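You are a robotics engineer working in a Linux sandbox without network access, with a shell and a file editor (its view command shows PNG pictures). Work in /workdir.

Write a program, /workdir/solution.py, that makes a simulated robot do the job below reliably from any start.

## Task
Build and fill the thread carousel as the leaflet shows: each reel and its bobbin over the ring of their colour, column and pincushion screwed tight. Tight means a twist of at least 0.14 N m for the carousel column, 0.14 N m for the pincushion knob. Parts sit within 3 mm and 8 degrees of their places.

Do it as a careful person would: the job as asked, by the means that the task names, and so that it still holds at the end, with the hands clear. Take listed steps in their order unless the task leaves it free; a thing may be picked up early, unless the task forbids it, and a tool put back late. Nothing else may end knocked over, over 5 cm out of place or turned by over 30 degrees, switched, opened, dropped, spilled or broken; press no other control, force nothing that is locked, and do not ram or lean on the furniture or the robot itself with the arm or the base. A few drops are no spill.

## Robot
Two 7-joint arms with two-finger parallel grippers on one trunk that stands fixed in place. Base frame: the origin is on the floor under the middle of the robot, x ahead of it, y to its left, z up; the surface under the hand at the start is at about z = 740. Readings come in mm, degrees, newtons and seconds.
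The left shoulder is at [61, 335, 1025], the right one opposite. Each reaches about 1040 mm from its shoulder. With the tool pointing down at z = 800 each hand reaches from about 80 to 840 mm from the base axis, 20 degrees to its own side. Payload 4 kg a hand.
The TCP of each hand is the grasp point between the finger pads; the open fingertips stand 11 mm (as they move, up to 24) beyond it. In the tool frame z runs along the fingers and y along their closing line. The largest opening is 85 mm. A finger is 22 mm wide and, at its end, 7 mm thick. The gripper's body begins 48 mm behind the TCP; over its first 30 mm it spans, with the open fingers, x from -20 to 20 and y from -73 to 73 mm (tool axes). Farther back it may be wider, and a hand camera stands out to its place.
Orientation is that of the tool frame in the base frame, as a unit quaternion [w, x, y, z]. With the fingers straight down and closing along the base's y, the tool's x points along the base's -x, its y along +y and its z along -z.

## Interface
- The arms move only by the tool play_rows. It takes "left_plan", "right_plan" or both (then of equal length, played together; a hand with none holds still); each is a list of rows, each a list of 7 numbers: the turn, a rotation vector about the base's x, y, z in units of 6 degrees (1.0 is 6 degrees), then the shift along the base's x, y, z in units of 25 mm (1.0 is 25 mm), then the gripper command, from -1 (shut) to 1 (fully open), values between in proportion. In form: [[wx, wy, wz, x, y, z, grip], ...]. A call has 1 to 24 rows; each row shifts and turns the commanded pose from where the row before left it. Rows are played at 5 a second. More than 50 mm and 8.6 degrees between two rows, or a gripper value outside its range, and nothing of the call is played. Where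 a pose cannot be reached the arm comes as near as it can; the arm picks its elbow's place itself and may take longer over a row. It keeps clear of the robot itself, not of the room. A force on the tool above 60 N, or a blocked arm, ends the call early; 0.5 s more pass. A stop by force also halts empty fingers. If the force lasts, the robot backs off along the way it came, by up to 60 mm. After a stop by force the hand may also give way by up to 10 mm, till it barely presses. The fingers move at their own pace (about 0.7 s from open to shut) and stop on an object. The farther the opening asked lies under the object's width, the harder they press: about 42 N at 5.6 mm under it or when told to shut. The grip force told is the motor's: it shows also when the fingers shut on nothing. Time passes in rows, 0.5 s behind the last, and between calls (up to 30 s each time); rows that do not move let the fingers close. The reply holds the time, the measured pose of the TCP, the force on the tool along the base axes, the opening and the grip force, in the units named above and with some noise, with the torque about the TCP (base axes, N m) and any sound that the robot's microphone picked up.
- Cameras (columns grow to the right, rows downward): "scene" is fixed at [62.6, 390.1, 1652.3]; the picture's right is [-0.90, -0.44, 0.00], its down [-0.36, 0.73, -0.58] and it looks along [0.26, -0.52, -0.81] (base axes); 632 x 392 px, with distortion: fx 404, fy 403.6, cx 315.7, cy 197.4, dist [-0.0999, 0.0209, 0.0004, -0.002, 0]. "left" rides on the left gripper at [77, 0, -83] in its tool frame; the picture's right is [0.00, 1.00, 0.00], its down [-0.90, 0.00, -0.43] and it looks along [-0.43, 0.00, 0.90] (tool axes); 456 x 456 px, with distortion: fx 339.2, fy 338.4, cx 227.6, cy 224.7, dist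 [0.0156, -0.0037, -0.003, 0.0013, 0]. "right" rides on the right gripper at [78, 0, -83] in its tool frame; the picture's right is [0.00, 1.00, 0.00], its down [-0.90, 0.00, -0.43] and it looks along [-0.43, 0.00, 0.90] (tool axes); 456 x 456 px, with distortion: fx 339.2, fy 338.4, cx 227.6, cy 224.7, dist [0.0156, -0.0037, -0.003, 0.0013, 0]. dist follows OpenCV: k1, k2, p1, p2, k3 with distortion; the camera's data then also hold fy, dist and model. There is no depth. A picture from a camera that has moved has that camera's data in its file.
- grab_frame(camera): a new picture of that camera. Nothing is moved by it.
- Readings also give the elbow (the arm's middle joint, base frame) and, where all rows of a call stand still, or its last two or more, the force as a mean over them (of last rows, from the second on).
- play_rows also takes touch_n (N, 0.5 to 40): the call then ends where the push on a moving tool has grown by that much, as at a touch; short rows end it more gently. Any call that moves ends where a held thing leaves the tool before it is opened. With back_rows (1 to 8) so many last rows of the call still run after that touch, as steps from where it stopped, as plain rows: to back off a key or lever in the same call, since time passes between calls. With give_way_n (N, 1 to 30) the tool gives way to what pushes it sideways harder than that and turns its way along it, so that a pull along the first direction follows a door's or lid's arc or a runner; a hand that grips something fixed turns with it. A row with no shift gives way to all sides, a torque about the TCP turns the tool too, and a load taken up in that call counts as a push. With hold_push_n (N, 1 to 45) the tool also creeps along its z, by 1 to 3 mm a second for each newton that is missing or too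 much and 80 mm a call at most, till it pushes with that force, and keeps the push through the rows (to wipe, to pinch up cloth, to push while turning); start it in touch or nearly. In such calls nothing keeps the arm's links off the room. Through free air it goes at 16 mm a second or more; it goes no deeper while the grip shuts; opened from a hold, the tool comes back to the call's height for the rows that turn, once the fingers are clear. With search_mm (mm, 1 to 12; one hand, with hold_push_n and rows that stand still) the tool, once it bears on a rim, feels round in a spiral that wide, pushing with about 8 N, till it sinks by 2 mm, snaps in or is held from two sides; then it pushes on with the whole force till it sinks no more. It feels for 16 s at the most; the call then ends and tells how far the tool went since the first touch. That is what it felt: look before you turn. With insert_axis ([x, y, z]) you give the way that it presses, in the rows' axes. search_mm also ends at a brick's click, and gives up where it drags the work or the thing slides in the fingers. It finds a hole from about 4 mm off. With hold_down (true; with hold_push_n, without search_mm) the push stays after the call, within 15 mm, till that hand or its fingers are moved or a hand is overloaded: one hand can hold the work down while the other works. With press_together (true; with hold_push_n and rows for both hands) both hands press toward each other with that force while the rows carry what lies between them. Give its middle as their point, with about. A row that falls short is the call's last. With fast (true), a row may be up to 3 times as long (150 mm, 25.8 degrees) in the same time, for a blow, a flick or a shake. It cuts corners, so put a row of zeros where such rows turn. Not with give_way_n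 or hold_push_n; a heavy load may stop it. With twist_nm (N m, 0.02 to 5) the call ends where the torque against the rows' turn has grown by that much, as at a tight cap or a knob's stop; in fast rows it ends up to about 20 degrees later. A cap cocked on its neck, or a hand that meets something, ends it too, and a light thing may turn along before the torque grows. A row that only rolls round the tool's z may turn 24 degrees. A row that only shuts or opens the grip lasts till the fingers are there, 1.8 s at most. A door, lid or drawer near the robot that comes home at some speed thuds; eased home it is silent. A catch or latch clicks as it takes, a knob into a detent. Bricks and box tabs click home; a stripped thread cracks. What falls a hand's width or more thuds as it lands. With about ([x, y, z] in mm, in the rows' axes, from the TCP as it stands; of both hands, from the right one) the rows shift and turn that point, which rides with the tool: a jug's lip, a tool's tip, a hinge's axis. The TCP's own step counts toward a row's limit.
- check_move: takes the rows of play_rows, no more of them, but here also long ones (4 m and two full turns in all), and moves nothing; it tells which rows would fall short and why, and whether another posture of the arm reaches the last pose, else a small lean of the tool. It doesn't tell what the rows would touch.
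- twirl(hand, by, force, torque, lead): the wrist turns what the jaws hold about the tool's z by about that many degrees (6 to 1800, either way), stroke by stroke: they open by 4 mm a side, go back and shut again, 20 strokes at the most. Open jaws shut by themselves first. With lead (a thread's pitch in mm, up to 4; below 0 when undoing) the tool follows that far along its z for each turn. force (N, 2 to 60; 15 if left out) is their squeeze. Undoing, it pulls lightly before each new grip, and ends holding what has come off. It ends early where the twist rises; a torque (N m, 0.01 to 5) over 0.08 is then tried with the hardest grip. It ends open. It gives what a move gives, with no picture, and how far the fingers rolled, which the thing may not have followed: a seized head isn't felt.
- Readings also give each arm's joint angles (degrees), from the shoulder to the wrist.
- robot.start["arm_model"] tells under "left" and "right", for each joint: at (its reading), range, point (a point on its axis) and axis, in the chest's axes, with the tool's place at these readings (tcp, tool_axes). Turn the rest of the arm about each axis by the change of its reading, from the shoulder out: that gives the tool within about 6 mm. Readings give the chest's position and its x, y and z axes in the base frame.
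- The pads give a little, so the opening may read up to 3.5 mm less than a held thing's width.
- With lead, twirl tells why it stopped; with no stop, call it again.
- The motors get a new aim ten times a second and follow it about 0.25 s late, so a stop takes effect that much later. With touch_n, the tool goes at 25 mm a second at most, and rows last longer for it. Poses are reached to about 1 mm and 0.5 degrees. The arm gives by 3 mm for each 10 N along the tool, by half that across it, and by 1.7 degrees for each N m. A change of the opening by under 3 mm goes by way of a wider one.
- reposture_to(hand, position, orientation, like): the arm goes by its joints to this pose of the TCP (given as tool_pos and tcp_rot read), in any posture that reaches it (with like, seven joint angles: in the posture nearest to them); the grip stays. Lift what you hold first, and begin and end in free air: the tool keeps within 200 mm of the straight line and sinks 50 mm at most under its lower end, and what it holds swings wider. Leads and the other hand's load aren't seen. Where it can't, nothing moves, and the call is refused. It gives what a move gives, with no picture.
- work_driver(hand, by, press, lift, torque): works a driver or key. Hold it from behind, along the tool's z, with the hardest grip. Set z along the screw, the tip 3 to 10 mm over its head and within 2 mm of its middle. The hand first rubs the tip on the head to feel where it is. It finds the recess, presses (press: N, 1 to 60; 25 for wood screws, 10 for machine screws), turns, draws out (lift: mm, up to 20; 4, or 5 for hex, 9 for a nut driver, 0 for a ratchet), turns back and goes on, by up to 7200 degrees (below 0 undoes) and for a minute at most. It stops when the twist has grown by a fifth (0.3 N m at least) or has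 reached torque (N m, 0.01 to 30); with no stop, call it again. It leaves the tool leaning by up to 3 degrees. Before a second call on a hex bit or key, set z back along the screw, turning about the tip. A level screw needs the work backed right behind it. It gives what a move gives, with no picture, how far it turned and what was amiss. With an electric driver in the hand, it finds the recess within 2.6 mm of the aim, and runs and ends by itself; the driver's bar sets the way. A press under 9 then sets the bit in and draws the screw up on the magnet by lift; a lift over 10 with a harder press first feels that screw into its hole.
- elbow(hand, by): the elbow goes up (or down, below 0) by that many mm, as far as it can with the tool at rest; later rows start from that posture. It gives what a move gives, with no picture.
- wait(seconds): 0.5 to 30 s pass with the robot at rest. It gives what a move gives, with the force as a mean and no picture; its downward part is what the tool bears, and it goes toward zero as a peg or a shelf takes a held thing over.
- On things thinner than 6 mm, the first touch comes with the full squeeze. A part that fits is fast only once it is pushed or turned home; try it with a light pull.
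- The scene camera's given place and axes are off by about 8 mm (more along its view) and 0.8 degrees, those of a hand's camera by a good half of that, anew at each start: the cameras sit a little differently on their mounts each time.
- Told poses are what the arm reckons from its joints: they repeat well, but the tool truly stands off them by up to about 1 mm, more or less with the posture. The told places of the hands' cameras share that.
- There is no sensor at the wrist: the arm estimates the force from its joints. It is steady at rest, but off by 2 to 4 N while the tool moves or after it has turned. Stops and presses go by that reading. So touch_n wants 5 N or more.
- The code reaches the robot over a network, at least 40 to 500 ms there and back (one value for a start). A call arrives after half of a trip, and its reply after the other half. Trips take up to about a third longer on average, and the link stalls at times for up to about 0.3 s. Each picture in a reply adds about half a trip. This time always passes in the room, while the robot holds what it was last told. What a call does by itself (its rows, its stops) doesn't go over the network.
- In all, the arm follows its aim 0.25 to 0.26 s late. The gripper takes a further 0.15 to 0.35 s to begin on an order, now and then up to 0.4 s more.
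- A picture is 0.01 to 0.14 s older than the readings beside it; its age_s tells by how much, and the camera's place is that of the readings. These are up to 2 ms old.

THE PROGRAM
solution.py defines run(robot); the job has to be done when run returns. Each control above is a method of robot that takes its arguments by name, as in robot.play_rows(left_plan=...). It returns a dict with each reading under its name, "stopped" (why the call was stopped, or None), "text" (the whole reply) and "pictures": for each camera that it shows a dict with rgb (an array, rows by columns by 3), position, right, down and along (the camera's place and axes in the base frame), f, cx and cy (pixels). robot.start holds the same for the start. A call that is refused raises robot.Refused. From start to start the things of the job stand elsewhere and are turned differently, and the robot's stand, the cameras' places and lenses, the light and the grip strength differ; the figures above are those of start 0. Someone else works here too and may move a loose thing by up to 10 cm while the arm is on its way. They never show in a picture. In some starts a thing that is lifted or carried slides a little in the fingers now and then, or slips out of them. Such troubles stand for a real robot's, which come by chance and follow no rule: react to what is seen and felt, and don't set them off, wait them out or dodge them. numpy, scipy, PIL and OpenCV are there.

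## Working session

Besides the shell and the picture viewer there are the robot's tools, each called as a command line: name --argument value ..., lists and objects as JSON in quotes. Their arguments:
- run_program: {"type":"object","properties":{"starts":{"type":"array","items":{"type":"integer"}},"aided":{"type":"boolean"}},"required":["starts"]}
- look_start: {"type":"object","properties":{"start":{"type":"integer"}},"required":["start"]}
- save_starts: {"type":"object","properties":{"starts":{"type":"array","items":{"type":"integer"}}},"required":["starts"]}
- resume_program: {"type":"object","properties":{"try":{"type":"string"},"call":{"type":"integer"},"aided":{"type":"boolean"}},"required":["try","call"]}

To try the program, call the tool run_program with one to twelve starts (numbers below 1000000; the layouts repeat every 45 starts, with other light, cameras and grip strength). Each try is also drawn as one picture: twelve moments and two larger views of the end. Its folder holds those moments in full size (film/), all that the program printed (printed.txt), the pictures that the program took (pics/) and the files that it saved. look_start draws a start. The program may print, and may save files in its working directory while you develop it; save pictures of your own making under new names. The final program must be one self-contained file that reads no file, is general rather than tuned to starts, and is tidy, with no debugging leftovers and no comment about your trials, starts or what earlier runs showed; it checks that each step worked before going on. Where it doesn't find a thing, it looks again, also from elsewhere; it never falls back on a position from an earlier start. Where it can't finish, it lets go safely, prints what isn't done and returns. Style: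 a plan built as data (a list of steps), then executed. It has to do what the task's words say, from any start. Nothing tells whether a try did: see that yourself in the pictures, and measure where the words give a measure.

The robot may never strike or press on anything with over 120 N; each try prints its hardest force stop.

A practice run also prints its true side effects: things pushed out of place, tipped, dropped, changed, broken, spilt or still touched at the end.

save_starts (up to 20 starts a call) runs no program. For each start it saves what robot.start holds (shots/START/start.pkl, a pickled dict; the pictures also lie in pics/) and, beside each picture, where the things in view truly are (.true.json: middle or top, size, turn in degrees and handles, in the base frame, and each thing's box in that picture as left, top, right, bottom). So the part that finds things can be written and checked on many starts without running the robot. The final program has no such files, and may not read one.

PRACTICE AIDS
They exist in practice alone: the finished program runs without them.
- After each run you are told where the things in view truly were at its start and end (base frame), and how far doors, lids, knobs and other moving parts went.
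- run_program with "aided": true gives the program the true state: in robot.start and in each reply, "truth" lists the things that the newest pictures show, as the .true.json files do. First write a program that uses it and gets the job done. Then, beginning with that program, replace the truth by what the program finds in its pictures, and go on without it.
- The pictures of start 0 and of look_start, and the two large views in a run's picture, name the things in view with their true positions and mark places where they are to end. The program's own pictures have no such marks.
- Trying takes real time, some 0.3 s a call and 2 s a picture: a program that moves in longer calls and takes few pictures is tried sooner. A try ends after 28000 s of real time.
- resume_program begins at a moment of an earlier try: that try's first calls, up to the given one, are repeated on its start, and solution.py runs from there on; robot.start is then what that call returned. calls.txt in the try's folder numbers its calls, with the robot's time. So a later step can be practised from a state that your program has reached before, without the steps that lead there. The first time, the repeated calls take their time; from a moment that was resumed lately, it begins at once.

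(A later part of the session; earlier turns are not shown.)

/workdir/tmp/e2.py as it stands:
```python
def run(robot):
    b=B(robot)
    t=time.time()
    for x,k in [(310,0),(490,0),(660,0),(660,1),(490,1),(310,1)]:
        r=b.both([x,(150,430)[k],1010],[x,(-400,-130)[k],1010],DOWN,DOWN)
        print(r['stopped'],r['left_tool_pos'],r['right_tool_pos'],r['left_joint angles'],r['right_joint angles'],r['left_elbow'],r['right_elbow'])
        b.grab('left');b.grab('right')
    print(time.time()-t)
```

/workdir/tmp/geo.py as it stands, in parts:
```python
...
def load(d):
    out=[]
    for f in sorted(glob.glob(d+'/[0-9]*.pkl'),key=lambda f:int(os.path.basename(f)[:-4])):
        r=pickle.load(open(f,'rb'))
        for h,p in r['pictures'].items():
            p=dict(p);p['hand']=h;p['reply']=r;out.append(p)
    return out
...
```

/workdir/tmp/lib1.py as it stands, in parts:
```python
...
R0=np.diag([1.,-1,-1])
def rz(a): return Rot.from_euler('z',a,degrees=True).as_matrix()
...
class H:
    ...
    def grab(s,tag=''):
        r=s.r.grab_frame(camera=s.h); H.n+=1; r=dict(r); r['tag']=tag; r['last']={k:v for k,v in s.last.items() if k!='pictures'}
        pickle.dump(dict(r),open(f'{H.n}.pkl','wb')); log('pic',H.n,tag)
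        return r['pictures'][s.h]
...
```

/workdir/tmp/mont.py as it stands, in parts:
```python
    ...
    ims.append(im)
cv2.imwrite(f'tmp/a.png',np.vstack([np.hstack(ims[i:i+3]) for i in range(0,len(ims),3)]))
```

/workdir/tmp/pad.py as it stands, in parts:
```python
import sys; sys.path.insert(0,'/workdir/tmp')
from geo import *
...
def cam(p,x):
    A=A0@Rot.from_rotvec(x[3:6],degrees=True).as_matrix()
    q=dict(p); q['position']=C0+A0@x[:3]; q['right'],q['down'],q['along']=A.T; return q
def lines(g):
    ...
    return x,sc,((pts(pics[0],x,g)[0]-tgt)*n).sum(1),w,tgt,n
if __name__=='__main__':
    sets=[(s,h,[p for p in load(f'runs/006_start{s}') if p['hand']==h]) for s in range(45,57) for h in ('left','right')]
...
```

run_program --starts '[90,87]' --aided true

```text
start 90: the program ran to its end; ended at 135 s after 72 calls; force stops 0; side effects: none; picture: runs/009_start90/film.png
truly, at the start (base frame, mm): carousel foot middle [404.0, -57.0, 774.0], turned -179.0 degrees; nylon bearing washer middle [245.0, -86.0, 742.0], turned 61.0 degrees; large carousel tier middle [291.0, 152.0, 764.0], turned 22.0 degrees; small carousel tier middle [523.0, 255.0, 765.0], turned 169.0 degrees; wooden reel peg middle [509.0, -233.0, 791.0], turned -90.0 degrees; cotton reel middle [327.0, -501.0, 767.0], turned -86.0 degrees; steel bobbin middle [477.0, -320.0, 755.0], turned 92.0 degrees; wooden reel peg middle [509.0, -293.0, 791.0], turned -90.0 degrees; cotton reel middle [294.0, -226.0, 776.0], turned 126.0 degrees; steel bobbin middle [474.0, -373.0, 755.0], turned -62.0 degrees; wooden reel peg middle [509.0, -353.0, 791.0], turned -90.0 degrees; cotton reel middle [228.0, -459.0, 767.0], turned 48.0 degrees; steel bobbin middle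 [571.0, 3.0, 746.0], turned -107.0 degrees; wooden reel peg middle [509.0, -413.0, 791.0], turned -90.0 degrees; cotton reel middle [443.0, -172.0, 767.0], turned 51.0 degrees; steel bobbin middle [470.0, -241.0, 755.0], turned -88.0 degrees
truly, at the end (base frame, mm): carousel foot middle [404.0, -57.0, 774.0], turned -179.0 degrees; nylon bearing washer middle [245.0, -86.0, 742.0], turned 61.0 degrees; large carousel tier middle [291.0, 152.0, 764.0], turned 22.0 degrees; small carousel tier middle [523.0, 255.0, 765.0], turned 169.0 degrees; wooden reel peg middle [509.0, -233.0, 791.0], turned -90.0 degrees; cotton reel middle [327.0, -501.0, 767.0], turned -86.0 degrees; steel bobbin middle [477.0, -320.0, 755.0], turned 92.0 degrees; wooden reel peg middle [509.0, -293.0, 791.0], turned -90.0 degrees; cotton reel middle [294.0, -226.0, 776.0], turned 126.0 degrees; steel bobbin middle [474.0, -373.0, 755.0], turned -62.0 degrees; wooden reel peg middle [509.0, -353.0, 791.0], turned -90.0 degrees; cotton reel middle [228.0, -459.0, 767.0], turned 48.0 degrees; steel bobbin middle [571.0, 3.0, 746.0], turned -107.0 degrees; wooden reel peg middle [509.0, -413.0, 791.0], turned -90.0 degrees; cotton reel middle [443.0, -172.0, 767.0], turned 51.0 degrees; steel bobbin middle [470.0, -241.0, 755.0], turned -88.0 degrees

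start 87: the program ran to its end; ended at 116 s after 72 calls; force stops 0; side effects: none; picture: runs/009_start87/film.png
truly, at the start (base frame, mm): carousel foot middle [448.0, -96.0, 774.0], turned -81.0 degrees; nylon bearing washer middle [342.0, -289.0, 751.0], turned -172.0 degrees; large carousel tier middle [356.0, 129.0, 764.0], turned -99.0 degrees; small carousel tier middle [583.0, 225.0, 765.0], turned -76.0 degrees; wooden reel peg middle [559.0, -233.0, 791.0], turned -90.0 degrees; cotton reel middle [302.0, -148.0, 767.0], turned -40.0 degrees; steel bobbin middle [648.0, -234.0, 746.0], turned 67.0 degrees; wooden reel peg middle [559.0, -293.0, 791.0], turned -90.0 degrees; cotton reel middle [577.0, -161.0, 767.0], turned 8.0 degrees; steel bobbin middle [257.0, -263.0, 746.0], turned -121.0 degrees; wooden reel peg middle [559.0, -353.0, 791.0], turned -90.0 degrees; cotton reel middle [356.0, -222.0, 776.0], turned -65.0 degrees; steel bobbin middle [594.0, -423.0, 755.0], turned -127.0 degrees; wooden reel peg middle [559.0, -413.0, 791.0], turned -90.0 degrees; cotton reel middle [541.0, -479.0, 767.0], turned -19.0 degrees; steel bobbin middle [288.0, -367.0, 750.0], turned 45.0 degrees
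truly, at the end (base frame, mm): carousel foot middle [448.0, -96.0, 774.0], turned -81.0 degrees; nylon bearing washer middle [342.0, -289.0, 751.0], turned -172.0 degrees; large carousel tier middle [356.0, 129.0, 764.0], turned -99.0 degrees; small carousel tier middle [583.0, 225.0, 765.0], turned -76.0 degrees; wooden reel peg middle [559.0, -233.0, 791.0], turned -90.0 degrees; cotton reel middle [302.0, -148.0, 767.0], turned -40.0 degrees; steel bobbin middle [648.0, -234.0, 746.0], turned 67.0 degrees; wooden reel peg middle [559.0, -293.0, 791.0], turned -90.0 degrees; cotton reel middle [577.0, -161.0, 767.0], turned 8.0 degrees; steel bobbin middle [257.0, -263.0, 746.0], turned -121.0 degrees; wooden reel peg middle [559.0, -353.0, 791.0], turned -90.0 degrees; cotton reel middle [356.0, -222.0, 776.0], turned -65.0 degrees; steel bobbin middle [594.0, -423.0, 755.0], turned -127.0 degrees; wooden reel peg middle [559.0, -413.0, 791.0], turned -90.0 degrees; cotton reel middle [541.0, -479.0, 767.0], turned -19.0 degrees; steel bobbin middle [288.0, -367.0, 750.0], turned 45.0 degrees
```

```bash
cd /workdir; cat > tmp/core.py <<'E'
import numpy as np, cv2, pickle, glob, os
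from scipy.spatial.transform import Rotation
from scipy.optimize import least_squares
np.set_printoptions(suppress=True,linewidth=170,precision=2)
def turn(v): return Rotation.from_rotvec(v,degrees=True).as_matrix()
def unit(v): return v/np.linalg.norm(v,axis=-1,keepdims=True)
def sample(im,uv):
    sh=uv.shape[:-1]; m=uv.reshape(-1,2).astype(np.float32); n=len(m)
    m=np.resize(m,(-(-n//1024)*1024,2)).reshape(-1,1024,2)
    out=cv2.remap(im,m,None,cv2.INTER_LINEAR,borderMode=cv2.BORDER_CONSTANT)
    return out.reshape((-1,)+im.shape[2:])[:n].reshape(sh+im.shape[2:])
class View:
    def __init__(s,p):
        s.p=p; s.rgb=p['rgb'].astype(np.float32); s.f=np.array([p['f'],p['fy']]); s.mid=np.array([p['cx'],p['cy']]); s.dist=np.asarray(p['dist'])
        u,_,v=np.linalg.svd(np.stack([p['right'],p['down'],p['along']],1)); s.R0=u@v; s.c0=np.asarray(p['position'],float); s.fix(np.zeros(6))
    def fix(s,x): s.R=s.R0@turn(x[3:6]); s.c=s.c0+s.R0@x[:3]
    def project(s,P):
        q=(P-s.c)@s.R; z=np.maximum(q[...,2],1); x,y=np.clip(q[...,0]/z,-1.5,1.5),np.clip(q[...,1]/z,-1.5,1.5)
        k1,k2,p1,p2,k3=s.dist; r2=x*x+y*y; f=1+r2*(k1+r2*(k2+r2*k3))
        return np.stack([x*f+2*p1*x*y+p2*(r2+2*x*x),y*f+p1*(r2+2*y*y)+2*p2*x*y],-1)*s.f+s.mid
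    def ray(s,uv):
        K=np.array([[s.f[0],0,s.mid[0]],[0,s.f[1],s.mid[1]],[0,0,1]])
        n=cv2.undistortPoints(np.asarray(uv,float).reshape(-1,1,2),K,s.dist).reshape(-1,2)
        return unit(np.c_[n,np.ones(len(n))])@s.R.T
    def onplane(s,uv,z):
        d=s.ray(uv); return s.c+d*((z-s.c[2])/d[:,2:])
    def clear(s,uv):
        u,v=uv[...,0],uv[...,1]
        return (u>4)&(u<451)&(v>4)&((v<235)|((abs(u-230)<85)&(v<400)))
    def edge(s,uv,n,k):
        o=np.arange(-k-1.5,k+1.51,0.25); t=np.c_[-n[:,1],n[:,0]]
        prof=np.mean([sample(s.rgb,(uv+a*t)[:,None]+o[None,:,None]*n[:,None]) for a in (-.8,0,.8)],0)
        G=np.linalg.norm(prof[:,6:]-prof[:,:-6],axis=-1)/1.5; o=o[3:-3]
        pk=np.zeros_like(G); pk[:,1:-1]=G[:,1:-1]*(G[:,1:-1]>=G[:,2:])*(G[:,1:-1]>=G[:,:-2])*(abs(o[1:-1])<=k)*np.exp(-.5*(o[1:-1]/k)**2)
        i=pk.argmax(1); r=np.arange(len(i)); g=G[r,i]*(pk[r,i]>0)
        W=np.clip(G-0.7*G[r,i][:,None],0,None)*(abs(o[None]-o[i][:,None])<1.1)
        return (W*o).sum(1)/(W.sum(1)+1e-9),g*g/(g*g+36)
class Body:
    def __init__(s,profile,at=(0,0)):
        s.rz=np.array([p[:2] for p in profile],float); s.mat=[p[2] for p in profile]; s.at=np.r_[at,0.]
        d=np.roll(s.rz,-1,0)-s.rz; s.len=np.linalg.norm(d,axis=1); s.n=np.c_[d[:,1],-d[:,0]]/s.len[:,None]
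        s.sharp=[(s.mat[i]!=s.mat[i-1] or s.n[i]@s.n[i-1]<0.6) for i in range(len(d))]
        s.lut=np.zeros((900,400),np.uint8); cv2.fillPoly(s.lut,[np.round((s.rz+[0,2])*4*16).astype(np.int32)],1,shift=4)
        s.lut[:,0]=s.lut[:,1]; s.lut=cv2.erode(s.lut,np.ones((3,3)))
    def inside(s,P):
        q=P-s.at; r=np.minimum(np.hypot(q[...,0],q[...,1])*4+.5,399).astype(int); z=np.clip((q[...,2]+2)*4+.5,0,899).astype(int)
        return s.lut[z,r]>0
    def edges(s,eye,step):
        e=eye-s.at; P=[];T=[];I=[]
        for i,(r,z) in enumerate(s.rz):
            if r>0:
                a=np.linspace(0,2*np.pi,int(np.clip(2*np.pi*r/step,12,160)),endpoint=False); c,sn=np.cos(a),np.sin(a)
                f0,f1=[s.n[j,0]*(e[0]*c+e[1]*sn-r)+s.n[j,1]*(e[2]-z)>0 for j in (i-1,i)]
                m=(f0|f1) if s.sharp[i] else f0^f1
                P.append(np.c_[r*c,r*sn,0*a+z][m]);T.append(np.c_[-sn,c,0*a][m]);I+=[2*i]*m.sum()
            nr,nz=s.n[i]
            if nr>0.05:
                k=(r-nz*(e[2]-z)/nr)/np.hypot(e[0],e[1])
                if abs(k)<1:
                    m=max(1,int(s.len[i]/step)); t=(np.arange(m)+.5)/m; rr,zz=(s.rz[i]+t[:,None]*s.len[i]*[-nz,nr]).T
                    for a in np.arctan2(e[1],e[0])+np.arccos(k)*np.array([1,-1]):
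                        P.append(np.c_[rr*np.cos(a),rr*np.sin(a),zz]);T.append(np.tile([-nz*np.cos(a),-nz*np.sin(a),nr],(m,1)));I+=[2*i+1]*m
        return np.concatenate(P)+s.at,np.concatenate(T),np.array(I)
STEPS=np.r_[np.arange(1,6,.75),np.arange(6,30,2),np.arange(30,120,5)]
def outline(bodies,R,t,view,px=3):
    eye=(view.c-t)@R; step=px*np.linalg.norm(eye)/view.f[0]
    E=[b.edges(eye,step) for b in bodies]
    P=np.concatenate([e[0] for e in E]);T=np.concatenate([e[1] for e in E]);I=np.concatenate([e[2]+100*k for k,e in enumerate(E)])
    Q=P[:,None]+unit(eye-P)[:,None]*STEPS[:,None]
    ok=~np.any([b.inside(Q).any(1) for b in bodies],0)
    P,T,I=P[ok],T[ok],I[ok]
    uv=view.project(P@R.T+t); d=unit(view.project((P+.01*T)@R.T+t)-uv); ok=view.clear(uv)
    return P[ok],uv[ok],np.c_[-d[:,1],d[:,0]][ok],I[ok]
def field(view,blur):
    gx=cv2.Scharr(view.rgb,-1,1,0)/32; gy=cv2.Scharr(view.rgb,-1,0,1)/32
    a,b,c=(gx*gx).sum(2),(gy*gy).sum(2),(gx*gy).sum(2)
    return cv2.GaussianBlur(np.dstack([a-b,2*c])/(a+b+40)[...,None],(0,0),blur)
def shift(view,uv,n,k):
    S=np.stack(np.meshgrid(np.arange(-k,k+1),np.arange(-k,k+1)),-1).reshape(-1,1,2)
    sc=(sample(field(view,1.0),uv+S)*np.c_[n[:,0]**2-n[:,1]**2,2*n[:,0]*n[:,1]]).sum((1,2))/len(uv)
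    return S[sc.argmax(),0],sc.max()
def load(d):
    out=[]
    for f in sorted(glob.glob(d+'/[0-9]*.pkl'),key=lambda f:int(os.path.basename(f)[:-4])):
        r=pickle.load(open(f,'rb'))
        for h,p in r['pictures'].items():
            v=View(p);v.hand=h;v.reply=r;v.tag=r.get('tag');out.append(v)
    return out
def draw(view,uvs,box=None,z=4):
    allp=np.concatenate(uvs)
    if box is None:
        lo=allp.min(0)-12;hi=allp.max(0)+12;c=(lo+hi)/2;h=(hi-lo).max()/2; box=(c[0]-h,c[1]-h,2*h)
    size=z if z>50 else int(box[2]*z); k=size/box[2]
    im=cv2.warpAffine(view.p['rgb'][:,:,::-1],np.array([[k,0,-box[0]*k],[0,k,-box[1]*k]]),(size,size),flags=cv2.INTER_CUBIC)
    for uv,col in zip(uvs,[(255,0,255),(0,255,0),(255,255,0),(0,128,255)]*9):
        for u in uv: cv2.circle(im,tuple(np.round((u-box[:2])*k).astype(int)),1,col,-1)
    return im
def sheet(ims,cols,f='tmp/a.png'):
    ims=list(ims)
    while len(ims)%cols: ims.append(np.zeros_like(ims[0]))
    cv2.imwrite(f,np.vstack([np.hstack(ims[i:i+cols]) for i in range(0,len(ims),cols)]))
E
cat > tmp/tier.py <<'E'
import sys; sys.path.insert(0,'/workdir/tmp')
from core import *
COL={'red':(200,50,50),'green':(50,130,70),'blue':(60,90,180),'yellow':(235,200,60)}
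def rings(v,T):
    # blob centres of the four rings -> rough pose
    hsv=cv2.cvtColor(v.p['rgb'],cv2.COLOR_RGB2HSV).astype(int); h=hsv[...,0]*2; s=hsv[...,1]
    P=v.onplane(np.stack(np.meshgrid(np.arange(456),np.arange(456)),-1).reshape(-1,2),763).reshape(456,456,3)
    near=np.linalg.norm(P[...,:2]-T[:2],axis=-1)<88
    m=near&(s>120)&((h<12)|(h>345)); return P[m].mean(0)
def circ(dims):
    Rr,ro,ri,rh,zt,R,zh,Rh,hh=dims; C=[]
    for k in range(4):
        c=Rr*np.array([np.cos(k*np.pi/2),np.sin(k*np.pi/2)])
        C+=[(c,ro,zt),(c,ri,zt)]
    return C
def pts(dims):
    P=[];T=[]
    for c,r,z in circ(dims):
        a=np.linspace(0,2*np.pi,40,endpoint=False); P.append(np.c_[c[0]+r*np.cos(a),c[1]+r*np.sin(a),0*a+z]);T.append(np.c_[-np.sin(a),np.cos(a),0*a])
    return np.concatenate(P),np.concatenate(T)
def pnp(v,dims,R,t):
    P,T=pts(dims); x=np.zeros(6)
    def uvn(x):
        v.fix(x); uv=v.project(P@R.T+t); d=unit(v.project((P+.01*T)@R.T+t)-uv); return uv,np.c_[-d[:,1],d[:,0]]
    uv,n=uvn(x); ok=v.clear(uv); s,sc=shift(v,uv[ok],n[ok],22); tg=uv+s
    x=least_squares(lambda x:np.r_[(uvn(x)[0]-tg).ravel(),x[3:]*30],x).x
    for k in (6,4,3,2,2):
        uv,n=uvn(x); d,w=v.edge(uv,n,k); tg=uv+d[:,None]*n; w=w*v.clear(uv)
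        x=least_squares(lambda x:np.r_[w*((uvn(x)[0]-tg)*n).sum(1),x[3:]*.3],x,loss='cauchy',f_scale=.2*k).x
    v.obs=(tg,n,w); v.x=x; return x
def run(d,T,dims):
    V=load(d); out={}
    red=rings(V[0],np.array(T)); yaw=np.degrees(np.arctan2(*(red-T)[1::-1])); 
    yaw=round((yaw-T[3])/90)*90+T[3] if False else yaw
    return V
if __name__=='__main__':
  res={}
  for d,T,yaw in (('runs/009_start90',(291,152,749),22),('runs/009_start87',(356,129,749),-99)):
    V=load(d); dims=np.array([62,20,12,3.3,14,82,30,15,5.5]); R=turn([0,0,yaw]); t=np.array(T,float)
    for v in V: pnp(v,dims,R,t)
    for h in ('right','left'):
        W=[v for v in V if v.hand==h and v.tag=='cal']
        def f(y,sp=.3,sr=.04):
            dm=dims.copy(); dm[:3]+=y[12:15]; P,_=pts(dm); Rt=turn(y[9:12])@R; r=[]
            for i,v in enumerate(W):
                v.fix(y[:6]+y[15+6*i:21+6*i]); tg,n,w=v.obs; r.append(w*((v.project(P@Rt.T+t+y[6:9])-tg)*n).sum(1)/.6)
            return np.r_[np.concatenate(r),y[15:]/np.tile([sp]*3+[sr]*3,len(W)),y[9:11]*30]
        r=least_squares(f,np.zeros(15+6*len(W)),loss='soft_l1',f_scale=1); y=r.x; sd=np.sqrt(np.diag(np.linalg.inv(r.jac.T@r.jac)))
        print(d,h,'cam',y[:6],'sd',sd[:6],'\n tier',y[6:12],sd[6:9],'dims',y[12:15],sd[12:15],'rms',np.median(abs(r.fun))*.6); print(y[15:].reshape(-1,6).T)
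        res[d,h]=y[:6]
    for v in V:
        if v.tag=='small':
            v.fix(v.x); hub=t+[0,0,14]; true=v.c+v.R@np.array([0,33.5+0,108.]); l=v.reply['last']
            told=v.c0+v.R0@np.array([0,33.5,108.])
            if 'base' not in res or res['base'][0]!=d: res['base']=(d,true,told,np.array(l['left_tool_pos']))
            print('true',true-res['base'][1],'toldcam',told-res['base'][2],'tcp',l['left_tool_pos']-res['base'][3])
  pickle.dump(res,open('tmp/tiercal.pkl','wb'))
E
python3 tmp/tier.py
```

```text
runs/009_start90 right cam [-0.05  0.9   5.71 -0.19 -0.23  0.13] sd [0.37 0.43 0.95 0.05 0.1  0.16] 
 tier [ 0.59 -0.53 -0.34  0.01  0.02  0.09] [0.15 0.15 0.72] dims [-0.12 -0.62 -0.03] [0.18 0.06 0.04] rms 0.13785144337932795
[[ 0.03  0.09  0.12 -0.02 -0.16 -0.08  0.01 -0.17  0.25 -0.05]
 [-0.05 -0.13  0.08 -0.04 -0.07  0.11 -0.04  0.09  0.05  0.  ]
 [-0.25  0.08  0.27  0.    0.09 -0.05 -0.09 -0.01  0.06 -0.09]
 [ 0.    0.   -0.    0.01 -0.   -0.01 -0.01 -0.   -0.01  0.02]
 [ 0.01  0.01  0.   -0.   -0.02  0.    0.   -0.01  0.   -0.  ]
 [ 0.02 -0.01  0.01 -0.01 -0.   -0.01  0.01 -0.02  0.03 -0.01]]
runs/009_start90 left cam [ 0.39 -1.    0.73  0.29  0.49 -0.04] sd [0.38 0.46 1.05 0.05 0.1  0.16] 
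 tier [-1.09  0.96  0.15  0.02 -0.01  0.32] [0.15 0.15 0.77] dims [-0.03 -0.58 -0.06] [0.19 0.06 0.04] rms 0.09486999673311818
[[-0.04 -0.02 -0.13  0.04  0.01  0.08  0.11  0.11 -0.21  0.02]
 [-0.14 -0.06  0.05  0.06  0.08  0.14  0.09 -0.11 -0.07 -0.05]
 [ 0.01  0.47 -0.3   0.32 -0.08  0.05 -0.11 -0.03 -0.06 -0.05]
 [ 0.01  0.01 -0.02 -0.   -0.   -0.01  0.    0.01 -0.    0.01]
 [-0.   -0.   -0.02  0.    0.    0.    0.01  0.01 -0.01  0.  ]
 [ 0.   -0.01 -0.01  0.02  0.    0.01  0.    0.   -0.01 -0.  ]]
true [0. 0. 0.] toldcam [0. 0. 0.] tcp [0. 0. 0.]
true [-0.    0.03  0.03] toldcam [0.   0.01 0.  ] tcp [-0.1  0.   0. ]
true [ 0.77 -0.32  0.03] toldcam [ 0.69 -0.76 -0.07] tcp [ 1.1 -0.3  0.1]
true [ 0.84 -0.3   0.02] toldcam [ 0.7  -0.77  0.01] tcp [ 1.  -0.3  0. ]
true [1.33 0.68 0.1 ] toldcam [1.11 0.21 0.1 ] tcp [ 1.5  0.7 -0.1]
true [1.31 0.66 0.  ] toldcam [1.09 0.22 0.01] tcp [ 1.5  0.6 -0.1]
true [ 0.56  0.84 20.06] toldcam [ 0.6   0.27 19.94] tcp [ 0.9  1.1 19.8]
true [0.87 0.73 0.17] toldcam [0.87 0.37 0.07] tcp [ 1.3  0.9 -0.2]
true [ 1.24  1.31 20.05] toldcam [ 1.22  1.27 19.83] tcp [ 1.7  1.4 20.2]
true [ 1.36  1.26 -0.1 ] toldcam [ 1.56  0.7  -0.01] tcp [ 1.9  1.2 -0.4]
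true [21.96  1.59  0.24] toldcam [21.69  1.27  0.15] tcp [22.3  1.8  0.2]
true [1.2  1.95 0.19] toldcam [1.29 1.49 0.16] tcp [1.2 2.  0.2]
true [1.24 1.84 0.18] toldcam [1.27 1.38 0.07] tcp [1.6 1.7 0.2]
runs/009_start87 right cam [-3.51 -3.75  0.69  0.3  -0.35 -0.35] sd [0.42 0.49 1.07 0.07 0.1  0.17] 
 tier [ 1.12  1.41  1.39  0.14 -0.24 -0.19] [0.16 0.15 0.81] dims [-0.1  -0.64 -0.  ] [0.19 0.06 0.04] rms 0.16673614345722057
[[ 0.24 -0.04 -0.03  0.09 -0.08 -0.09  0.11  0.   -0.24  0.05]
 [ 0.16  0.   -0.2  -0.04 -0.11 -0.03  0.08 -0.1   0.11  0.12]
 [-0.15  0.15  0.28  0.07  0.23 -0.36 -0.27  0.27 -0.35  0.01]
 [-0.02  0.01  0.01 -0.01 -0.    0.   -0.01  0.01  0.   -0.  ]
 [ 0.01  0.01 -0.02  0.01 -0.   -0.02 -0.    0.   -0.    0.01]
 [-0.01  0.04 -0.04  0.04 -0.02 -0.02  0.01  0.   -0.02  0.02]]
runs/009_start87 left cam [ 0.09  0.17  9.7  -0.51 -0.01 -0.22] sd [0.39 0.47 1.12 0.06 0.1  0.17] 
 tier [-1.06  1.77  0.76  0.08 -0.15  0.24] [0.15 0.15 0.79] dims [ 0.15 -0.55 -0.  ] [0.21 0.07 0.04] rms 0.1294133275549699
[[  0.02  -0.08   0.04   0.12   0.05  -0.14   0.15   0.64  -0.13 -20.26]
 [ -0.12  -0.05   0.01  -0.1   -0.01  -0.1    0.11   0.05  -0.11   2.81]
 [ -0.06   0.15   0.08   0.12  -0.09  -0.02  -0.15   0.02   0.44  -6.42]
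 [ -0.     0.01  -0.     0.02  -0.     0.01  -0.02  -0.     0.02  -0.04]
 [  0.    -0.02  -0.01   0.01  -0.01  -0.01   0.01   0.02  -0.04   5.6 ]
 [ -0.01  -0.03   0.01   0.     0.01  -0.05   0.04  -0.01  -0.01   2.87]]
true [0. 0. 0.] toldcam [0. 0. 0.] tcp [0. 0. 0.]
true [ 0.47 -1.    0.01] toldcam [ 0.01  0.   -0.01] tcp [0. 0. 0.]
true [-0.2  -6.75 -1.21] toldcam [ 0.58 -0.49  0.12] tcp [ 1.1 -0.6  0.4]
true [ 1.18 -4.04 -0.39] toldcam [ 0.6 -0.5  0.1] tcp [ 1.  -0.6  0.3]
true [ 1.86 -1.7  -0.4 ] toldcam [1.19 0.32 0.11] tcp [1.4 0.5 0.2]
true [ 1.89 -3.29 -0.65] toldcam [1.2  0.22 0.11] tcp [1.4 0.4 0.3]
true [ -7.88 -17.39  10.53] toldcam [ 1.04  0.78 19.45] tcp [ 0.9  0.4 19.7]
true [ 1.63 -0.3  -0.71] toldcam [ 1.26  0.55 -0.15] tcp [ 1.6  0.3 -0.3]
true [ -7.2  -17.82  10.79] toldcam [ 1.58  0.37 19.8 ] tcp [ 1.9  0.1 19.5]
true [ 1.27 -0.95 -1.04] toldcam [ 0.96  0.44 -0.35] tcp [ 1.5  0.5 -0.7]
true [ 12.84 -17.4   -9.56] toldcam [21.75  0.59 -0.67] tcp [22.3  0.7 -0.2]
true [ 2.14 -2.82 -1.58] toldcam [ 1.46  0.81 -0.85] tcp [ 2.   0.6 -0.6]
true [ 0.01 -1.79 -1.76] toldcam [ 1.69  0.78 -0.9 ] tcp [ 2.   0.8 -0.7]
```

```bash
cd /workdir; ls; ls tmp | head -100; cat tmp/core.py; cat tmp/lib1.py
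```

```text
pics
runs
shots
solution.py
start0
tmp
a.png
b.png
cal.py
core.py
e1.py
e2.py
e3.py
e4.py
geo.py
lib0.py
lib1.py
m0.png
m12.png
m16.png
m4.png
m8.png
mo.py
mont.py
pad.py
tab.py
tab2.py
tier.py
tiercal.pkl
import numpy as np, cv2, pickle, glob, os
from scipy.spatial.transform import Rotation
from scipy.optimize import least_squares
np.set_printoptions(suppress=True,linewidth=170,precision=2)
def turn(v): return Rotation.from_rotvec(v,degrees=True).as_matrix()
def unit(v): return v/np.linalg.norm(v,axis=-1,keepdims=True)
def sample(im,uv):
    sh=uv.shape[:-1]; m=uv.reshape(-1,2).astype(np.float32); n=len(m)
    m=np.resize(m,(-(-n//1024)*1024,2)).reshape(-1,1024,2)
    out=cv2.remap(im,m,None,cv2.INTER_LINEAR,borderMode=cv2.BORDER_CONSTANT)
    return out.reshape((-1,)+im.shape[2:])[:n].reshape(sh+im.shape[2:])
class View:
    def __init__(s,p):
        s.p=p; s.rgb=p['rgb'].astype(np.float32); s.f=np.array([p['f'],p['fy']]); s.mid=np.array([p['cx'],p['cy']]); s.dist=np.asarray(p['dist'])
        u,_,v=np.linalg.svd(np.stack([p['right'],p['down'],p['along']],1)); s.R0=u@v; s.c0=np.asarray(p['position'],float); s.fix(np.zeros(6))
    def fix(s,x): s.R=s.R0@turn(x[3:6]); s.c=s.c0+s.R0@x[:3]
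    def project(s,P):
        q=(P-s.c)@s.R; z=np.maximum(q[...,2],1); x,y=np.clip(q[...,0]/z,-1.5,1.5),np.clip(q[...,1]/z,-1.5,1.5)
        k1,k2,p1,p2,k3=s.dist; r2=x*x+y*y; f=1+r2*(k1+r2*(k2+r2*k3))
        return np.stack([x*f+2*p1*x*y+p2*(r2+2*x*x),y*f+p1*(r2+2*y*y)+2*p2*x*y],-1)*s.f+s.mid
    def ray(s,uv):
        K=np.array([[s.f[0],0,s.mid[0]],[0,s.f[1],s.mid[1]],[0,0,1]])
        n=cv2.undistortPoints(np.asarray(uv,float).reshape(-1,1,2),K,s.dist).reshape(-1,2)
        return unit(np.c_[n,np.ones(len(n))])@s.R.T
    def onplane(s,uv,z):
        d=s.ray(uv); return s.c+d*((z-s.c[2])/d[:,2:])
    def clear(s,uv):
        u,v=uv[...,0],uv[...,1]
        return (u>4)&(u<451)&(v>4)&((v<235)|((abs(u-230)<85)&(v<400)))
    def edge(s,uv,n,k):
        o=np.arange(-k-1.5,k+1.51,0.25); t=np.c_[-n[:,1],n[:,0]]
        prof=np.mean([sample(s.rgb,(uv+a*t)[:,None]+o[None,:,None]*n[:,None]) for a in (-.8,0,.8)],0)
        G=np.linalg.norm(prof[:,6:]-prof[:,:-6],axis=-1)/1.5; o=o[3:-3]
        pk=np.zeros_like(G); pk[:,1:-1]=G[:,1:-1]*(G[:,1:-1]>=G[:,2:])*(G[:,1:-1]>=G[:,:-2])*(abs(o[1:-1])<=k)*np.exp(-.5*(o[1:-1]/k)**2)
        i=pk.argmax(1); r=np.arange(len(i)); g=G[r,i]*(pk[r,i]>0)
        W=np.clip(G-0.7*G[r,i][:,None],0,None)*(abs(o[None]-o[i][:,None])<1.1)
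        return (W*o).sum(1)/(W.sum(1)+1e-9),g*g/(g*g+36)
class Body:
    def __init__(s,profile,at=(0,0)):
        s.rz=np.array([p[:2] for p in profile],float); s.mat=[p[2] for p in profile]; s.at=np.r_[at,0.]
        d=np.roll(s.rz,-1,0)-s.rz; s.len=np.linalg.norm(d,axis=1); s.n=np.c_[d[:,1],-d[:,0]]/s.len[:,None]
        s.sharp=[(s.mat[i]!=s.mat[i-1] or s.n[i]@s.n[i-1]<0.6) for i in range(len(d))]
        s.lut=np.zeros((900,400),np.uint8); cv2.fillPoly(s.lut,[np.round((s.rz+[0,2])*4*16).astype(np.int32)],1,shift=4)
        s.lut[:,0]=s.lut[:,1]; s.lut=cv2.erode(s.lut,np.ones((3,3)))
    def inside(s,P):
        q=P-s.at; r=np.minimum(np.hypot(q[...,0],q[...,1])*4+.5,399).astype(int); z=np.clip((q[...,2]+2)*4+.5,0,899).astype(int)
        return s.lut[z,r]>0
    def edges(s,eye,step):
        e=eye-s.at; P=[];T=[];I=[]
        for i,(r,z) in enumerate(s.rz):
            if r>0:
                a=np.linspace(0,2*np.pi,int(np.clip(2*np.pi*r/step,12,160)),endpoint=False); c,sn=np.cos(a),np.sin(a)
                f0,f1=[s.n[j,0]*(e[0]*c+e[1]*sn-r)+s.n[j,1]*(e[2]-z)>0 for j in (i-1,i)]
                m=(f0|f1) if s.sharp[i] else f0^f1
                P.append(np.c_[r*c,r*sn,0*a+z][m]);T.append(np.c_[-sn,c,0*a][m]);I+=[2*i]*m.sum()
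            nr,nz=s.n[i]
            if nr>0.05:
                k=(r-nz*(e[2]-z)/nr)/np.hypot(e[0],e[1])
                if abs(k)<1:
                    m=max(1,int(s.len[i]/step)); t=(np.arange(m)+.5)/m; rr,zz=(s.rz[i]+t[:,None]*s.len[i]*[-nz,nr]).T
                    for a in np.arctan2(e[1],e[0])+np.arccos(k)*np.array([1,-1]):
                        P.append(np.c_[rr*np.cos(a),rr*np.sin(a),zz]);T.append(np.tile([-nz*np.cos(a),-nz*np.sin(a),nr],(m,1)));I+=[2*i+1]*m
        return np.concatenate(P)+s.at,np.concatenate(T),np.array(I)
STEPS=np.r_[np.arange(1,6,.75),np.arange(6,30,2),np.arange(30,120,5)]
def outline(bodies,R,t,view,px=3):
    eye=(view.c-t)@R; step=px*np.linalg.norm(eye)/view.f[0]
    E=[b.edges(eye,step) for b in bodies]
    P=np.concatenate([e[0] for e in E]);T=np.concatenate([e[1] for e in E]);I=np.concatenate([e[2]+100*k for k,e in enumerate(E)])
    Q=P[:,None]+unit(eye-P)[:,None]*STEPS[:,None]
    ok=~np.any([b.inside(Q).any(1) for b in bodies],0)
    P,T,I=P[ok],T[ok],I[ok]
    uv=view.project(P@R.T+t); d=unit(view.project((P+.01*T)@R.T+t)-uv); ok=view.clear(uv)
    return P[ok],uv[ok],np.c_[-d[:,1],d[:,0]][ok],I[ok]
def field(view,blur):
    gx=cv2.Scharr(view.rgb,-1,1,0)/32; gy=cv2.Scharr(view.rgb,-1,0,1)/32
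    a,b,c=(gx*gx).sum(2),(gy*gy).sum(2),(gx*gy).sum(2)
    return cv2.GaussianBlur(np.dstack([a-b,2*c])/(a+b+40)[...,None],(0,0),blur)
def shift(view,uv,n,k):
    S=np.stack(np.meshgrid(np.arange(-k,k+1),np.arange(-k,k+1)),-1).reshape(-1,1,2)
    sc=(sample(field(view,1.0),uv+S)*np.c_[n[:,0]**2-n[:,1]**2,2*n[:,0]*n[:,1]]).sum((1,2))/len(uv)
    return S[sc.argmax(),0],sc.max()
def load(d):
    out=[]
    for f in sorted(glob.glob(d+'/[0-9]*.pkl'),key=lambda f:int(os.path.basename(f)[:-4])):
        r=pickle.load(open(f,'rb'))
        for h,p in r['pictures'].items():
            v=View(p);v.hand=h;v.reply=r;v.tag=r.get('tag');out.append(v)
    return out
def draw(view,uvs,box=None,z=4):
    allp=np.concatenate(uvs)
    if box is None:
        lo=allp.min(0)-12;hi=allp.max(0)+12;c=(lo+hi)/2;h=(hi-lo).max()/2; box=(c[0]-h,c[1]-h,2*h)
    size=z if z>50 else int(box[2]*z); k=size/box[2]
    im=cv2.warpAffine(view.p['rgb'][:,:,::-1],np.array([[k,0,-box[0]*k],[0,k,-box[1]*k]]),(size,size),flags=cv2.INTER_CUBIC)
    for uv,col in zip(uvs,[(255,0,255),(0,255,0),(255,255,0),(0,128,255)]*9):
        for u in uv: cv2.circle(im,tuple(np.round((u-box[:2])*k).astype(int)),1,col,-1)
    return im
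def sheet(ims,cols,f='tmp/a.png'):
    ims=list(ims)
    while len(ims)%cols: ims.append(np.zeros_like(ims[0]))
    cv2.imwrite(f,np.vstack([np.hstack(ims[i:i+cols]) for i in range(0,len(ims),cols)]))
import numpy as np, cv2, json, pickle, time
from scipy.spatial.transform import Rotation as Rot
def R_of(q): return Rot.from_quat([q[1],q[2],q[3],q[0]]).as_matrix()
R0=np.diag([1.,-1,-1])
def rz(a): return Rot.from_euler('z',a,degrees=True).as_matrix()
def ori(az,lean=(0,0)): return Rot.from_rotvec([lean[0],lean[1],0],degrees=True).as_matrix()@rz(az)@R0
def lean_to(direction,deg):
    a=np.radians(direction); return np.array([np.sin(a),-np.cos(a)])*deg
LOG=open('log.txt','w')
def log(*a): print(*a,file=LOG,flush=True)
class H:
    n=0
    def __init__(s,robot,h,last=None):
        s.r=robot; s.h=h; s.last=last or robot.start; s.g=1.0
        R=s.R; s.az=np.degrees(np.arctan2(R[1,0],R[0,0])); s.lean=np.zeros(2)
    @property
    def p(s): return np.array(s.last[s.h+'_tool_pos'],float)
    @property
    def R(s): return R_of(s.last[s.h+'_tcp_rot'])
    def rep(s,tag=''):
        l=s.last;h=s.h
        log(tag,h,'t',l['time_s'],'p',l[h+'_tool_pos'],'F',l[h+'_force'],'T',l[h+'_ft_torque'],'gap',l[h+'_finger_gap'],l[h+'_grasp_force'],'q',l[h+'_joint angles'],l['stopped'],[x for x in l['text'].split('\n') if not x.startswith(('left','right','chest','time_s'))])
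    def home(s,p):
        sg=1 if s.h=='left' else -1
        q=Rot.from_matrix(ori(0)).as_quat(); 
        like=[0,25,-20,85,10,72,-20] if s.h=='left' else [0,25,-20,85,10,72,-20]
        s.last=s.r.reposture_to(hand=s.h,position=list(map(float,p)),orientation=[q[3],q[0],q[1],q[2]],like=like); s.az=0; s.rep('home')
    def move(s,p=None,az=None,lean=None,g=None,step=45,n=None,still=0,**kw):
        p0=s.p; p=p0 if p is None else np.array(p,float)
        az=s.az if az is None else az; lean=s.lean if lean is None else np.array(lean,float)
        if g is not None: s.g=g
        n=n or int(max(1,np.ceil(np.linalg.norm(p-p0)/step),np.ceil((abs(az-s.az)+np.linalg.norm(lean-s.lean))/8)))
        rows=[];Rp=s.R
        for i in range(1,n+1):
            f=i/n; R=ori(s.az+(az-s.az)*f,s.lean+(lean-s.lean)*f)
            rows.append(list(map(float,[*(Rot.from_matrix(R@Rp.T).as_rotvec(degrees=True)/6),*((p-p0)/n/25),s.g])));Rp=R
        rows+=[[0,0,0,0,0,0,s.g]]*still
        for i in range(0,len(rows),24):
            s.last=s.r.play_rows(**{s.h+'_plan':rows[i:i+24]},**kw)
            if s.last['stopped']: break
        s.az=az;s.lean=lean
        s.rep(f'move {np.round(p,1)} {az:.0f}')
        return s.last
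    def grip(s,mm,rows=1):
        s.g=float(np.clip(mm/42.5-1,-1,1)); s.last=s.r.play_rows(**{s.h+'_plan':[[0,0,0,0,0,0,s.g]]*rows}); s.rep(f'grip {mm}')
    def grab(s,tag=''):
        r=s.r.grab_frame(camera=s.h); H.n+=1; r=dict(r); r['tag']=tag; r['last']={k:v for k,v in s.last.items() if k!='pictures'}
        pickle.dump(dict(r),open(f'{H.n}.pkl','wb')); log('pic',H.n,tag)
        return r['pictures'][s.h]
    def look(s,pt,az,tilt,dist,tag=''):
        # camera aims at pt; tilt: fingers lean toward the camera side (+) 
        lean=lean_to(az,tilt); R=ori(az,lean)
        p=np.array(pt,float)-R@(np.array([77,0,-83])+dist*np.array([-0.36,0,0.933]))
        s.move(p,az,lean,still=1); return s.grab(tag)
```

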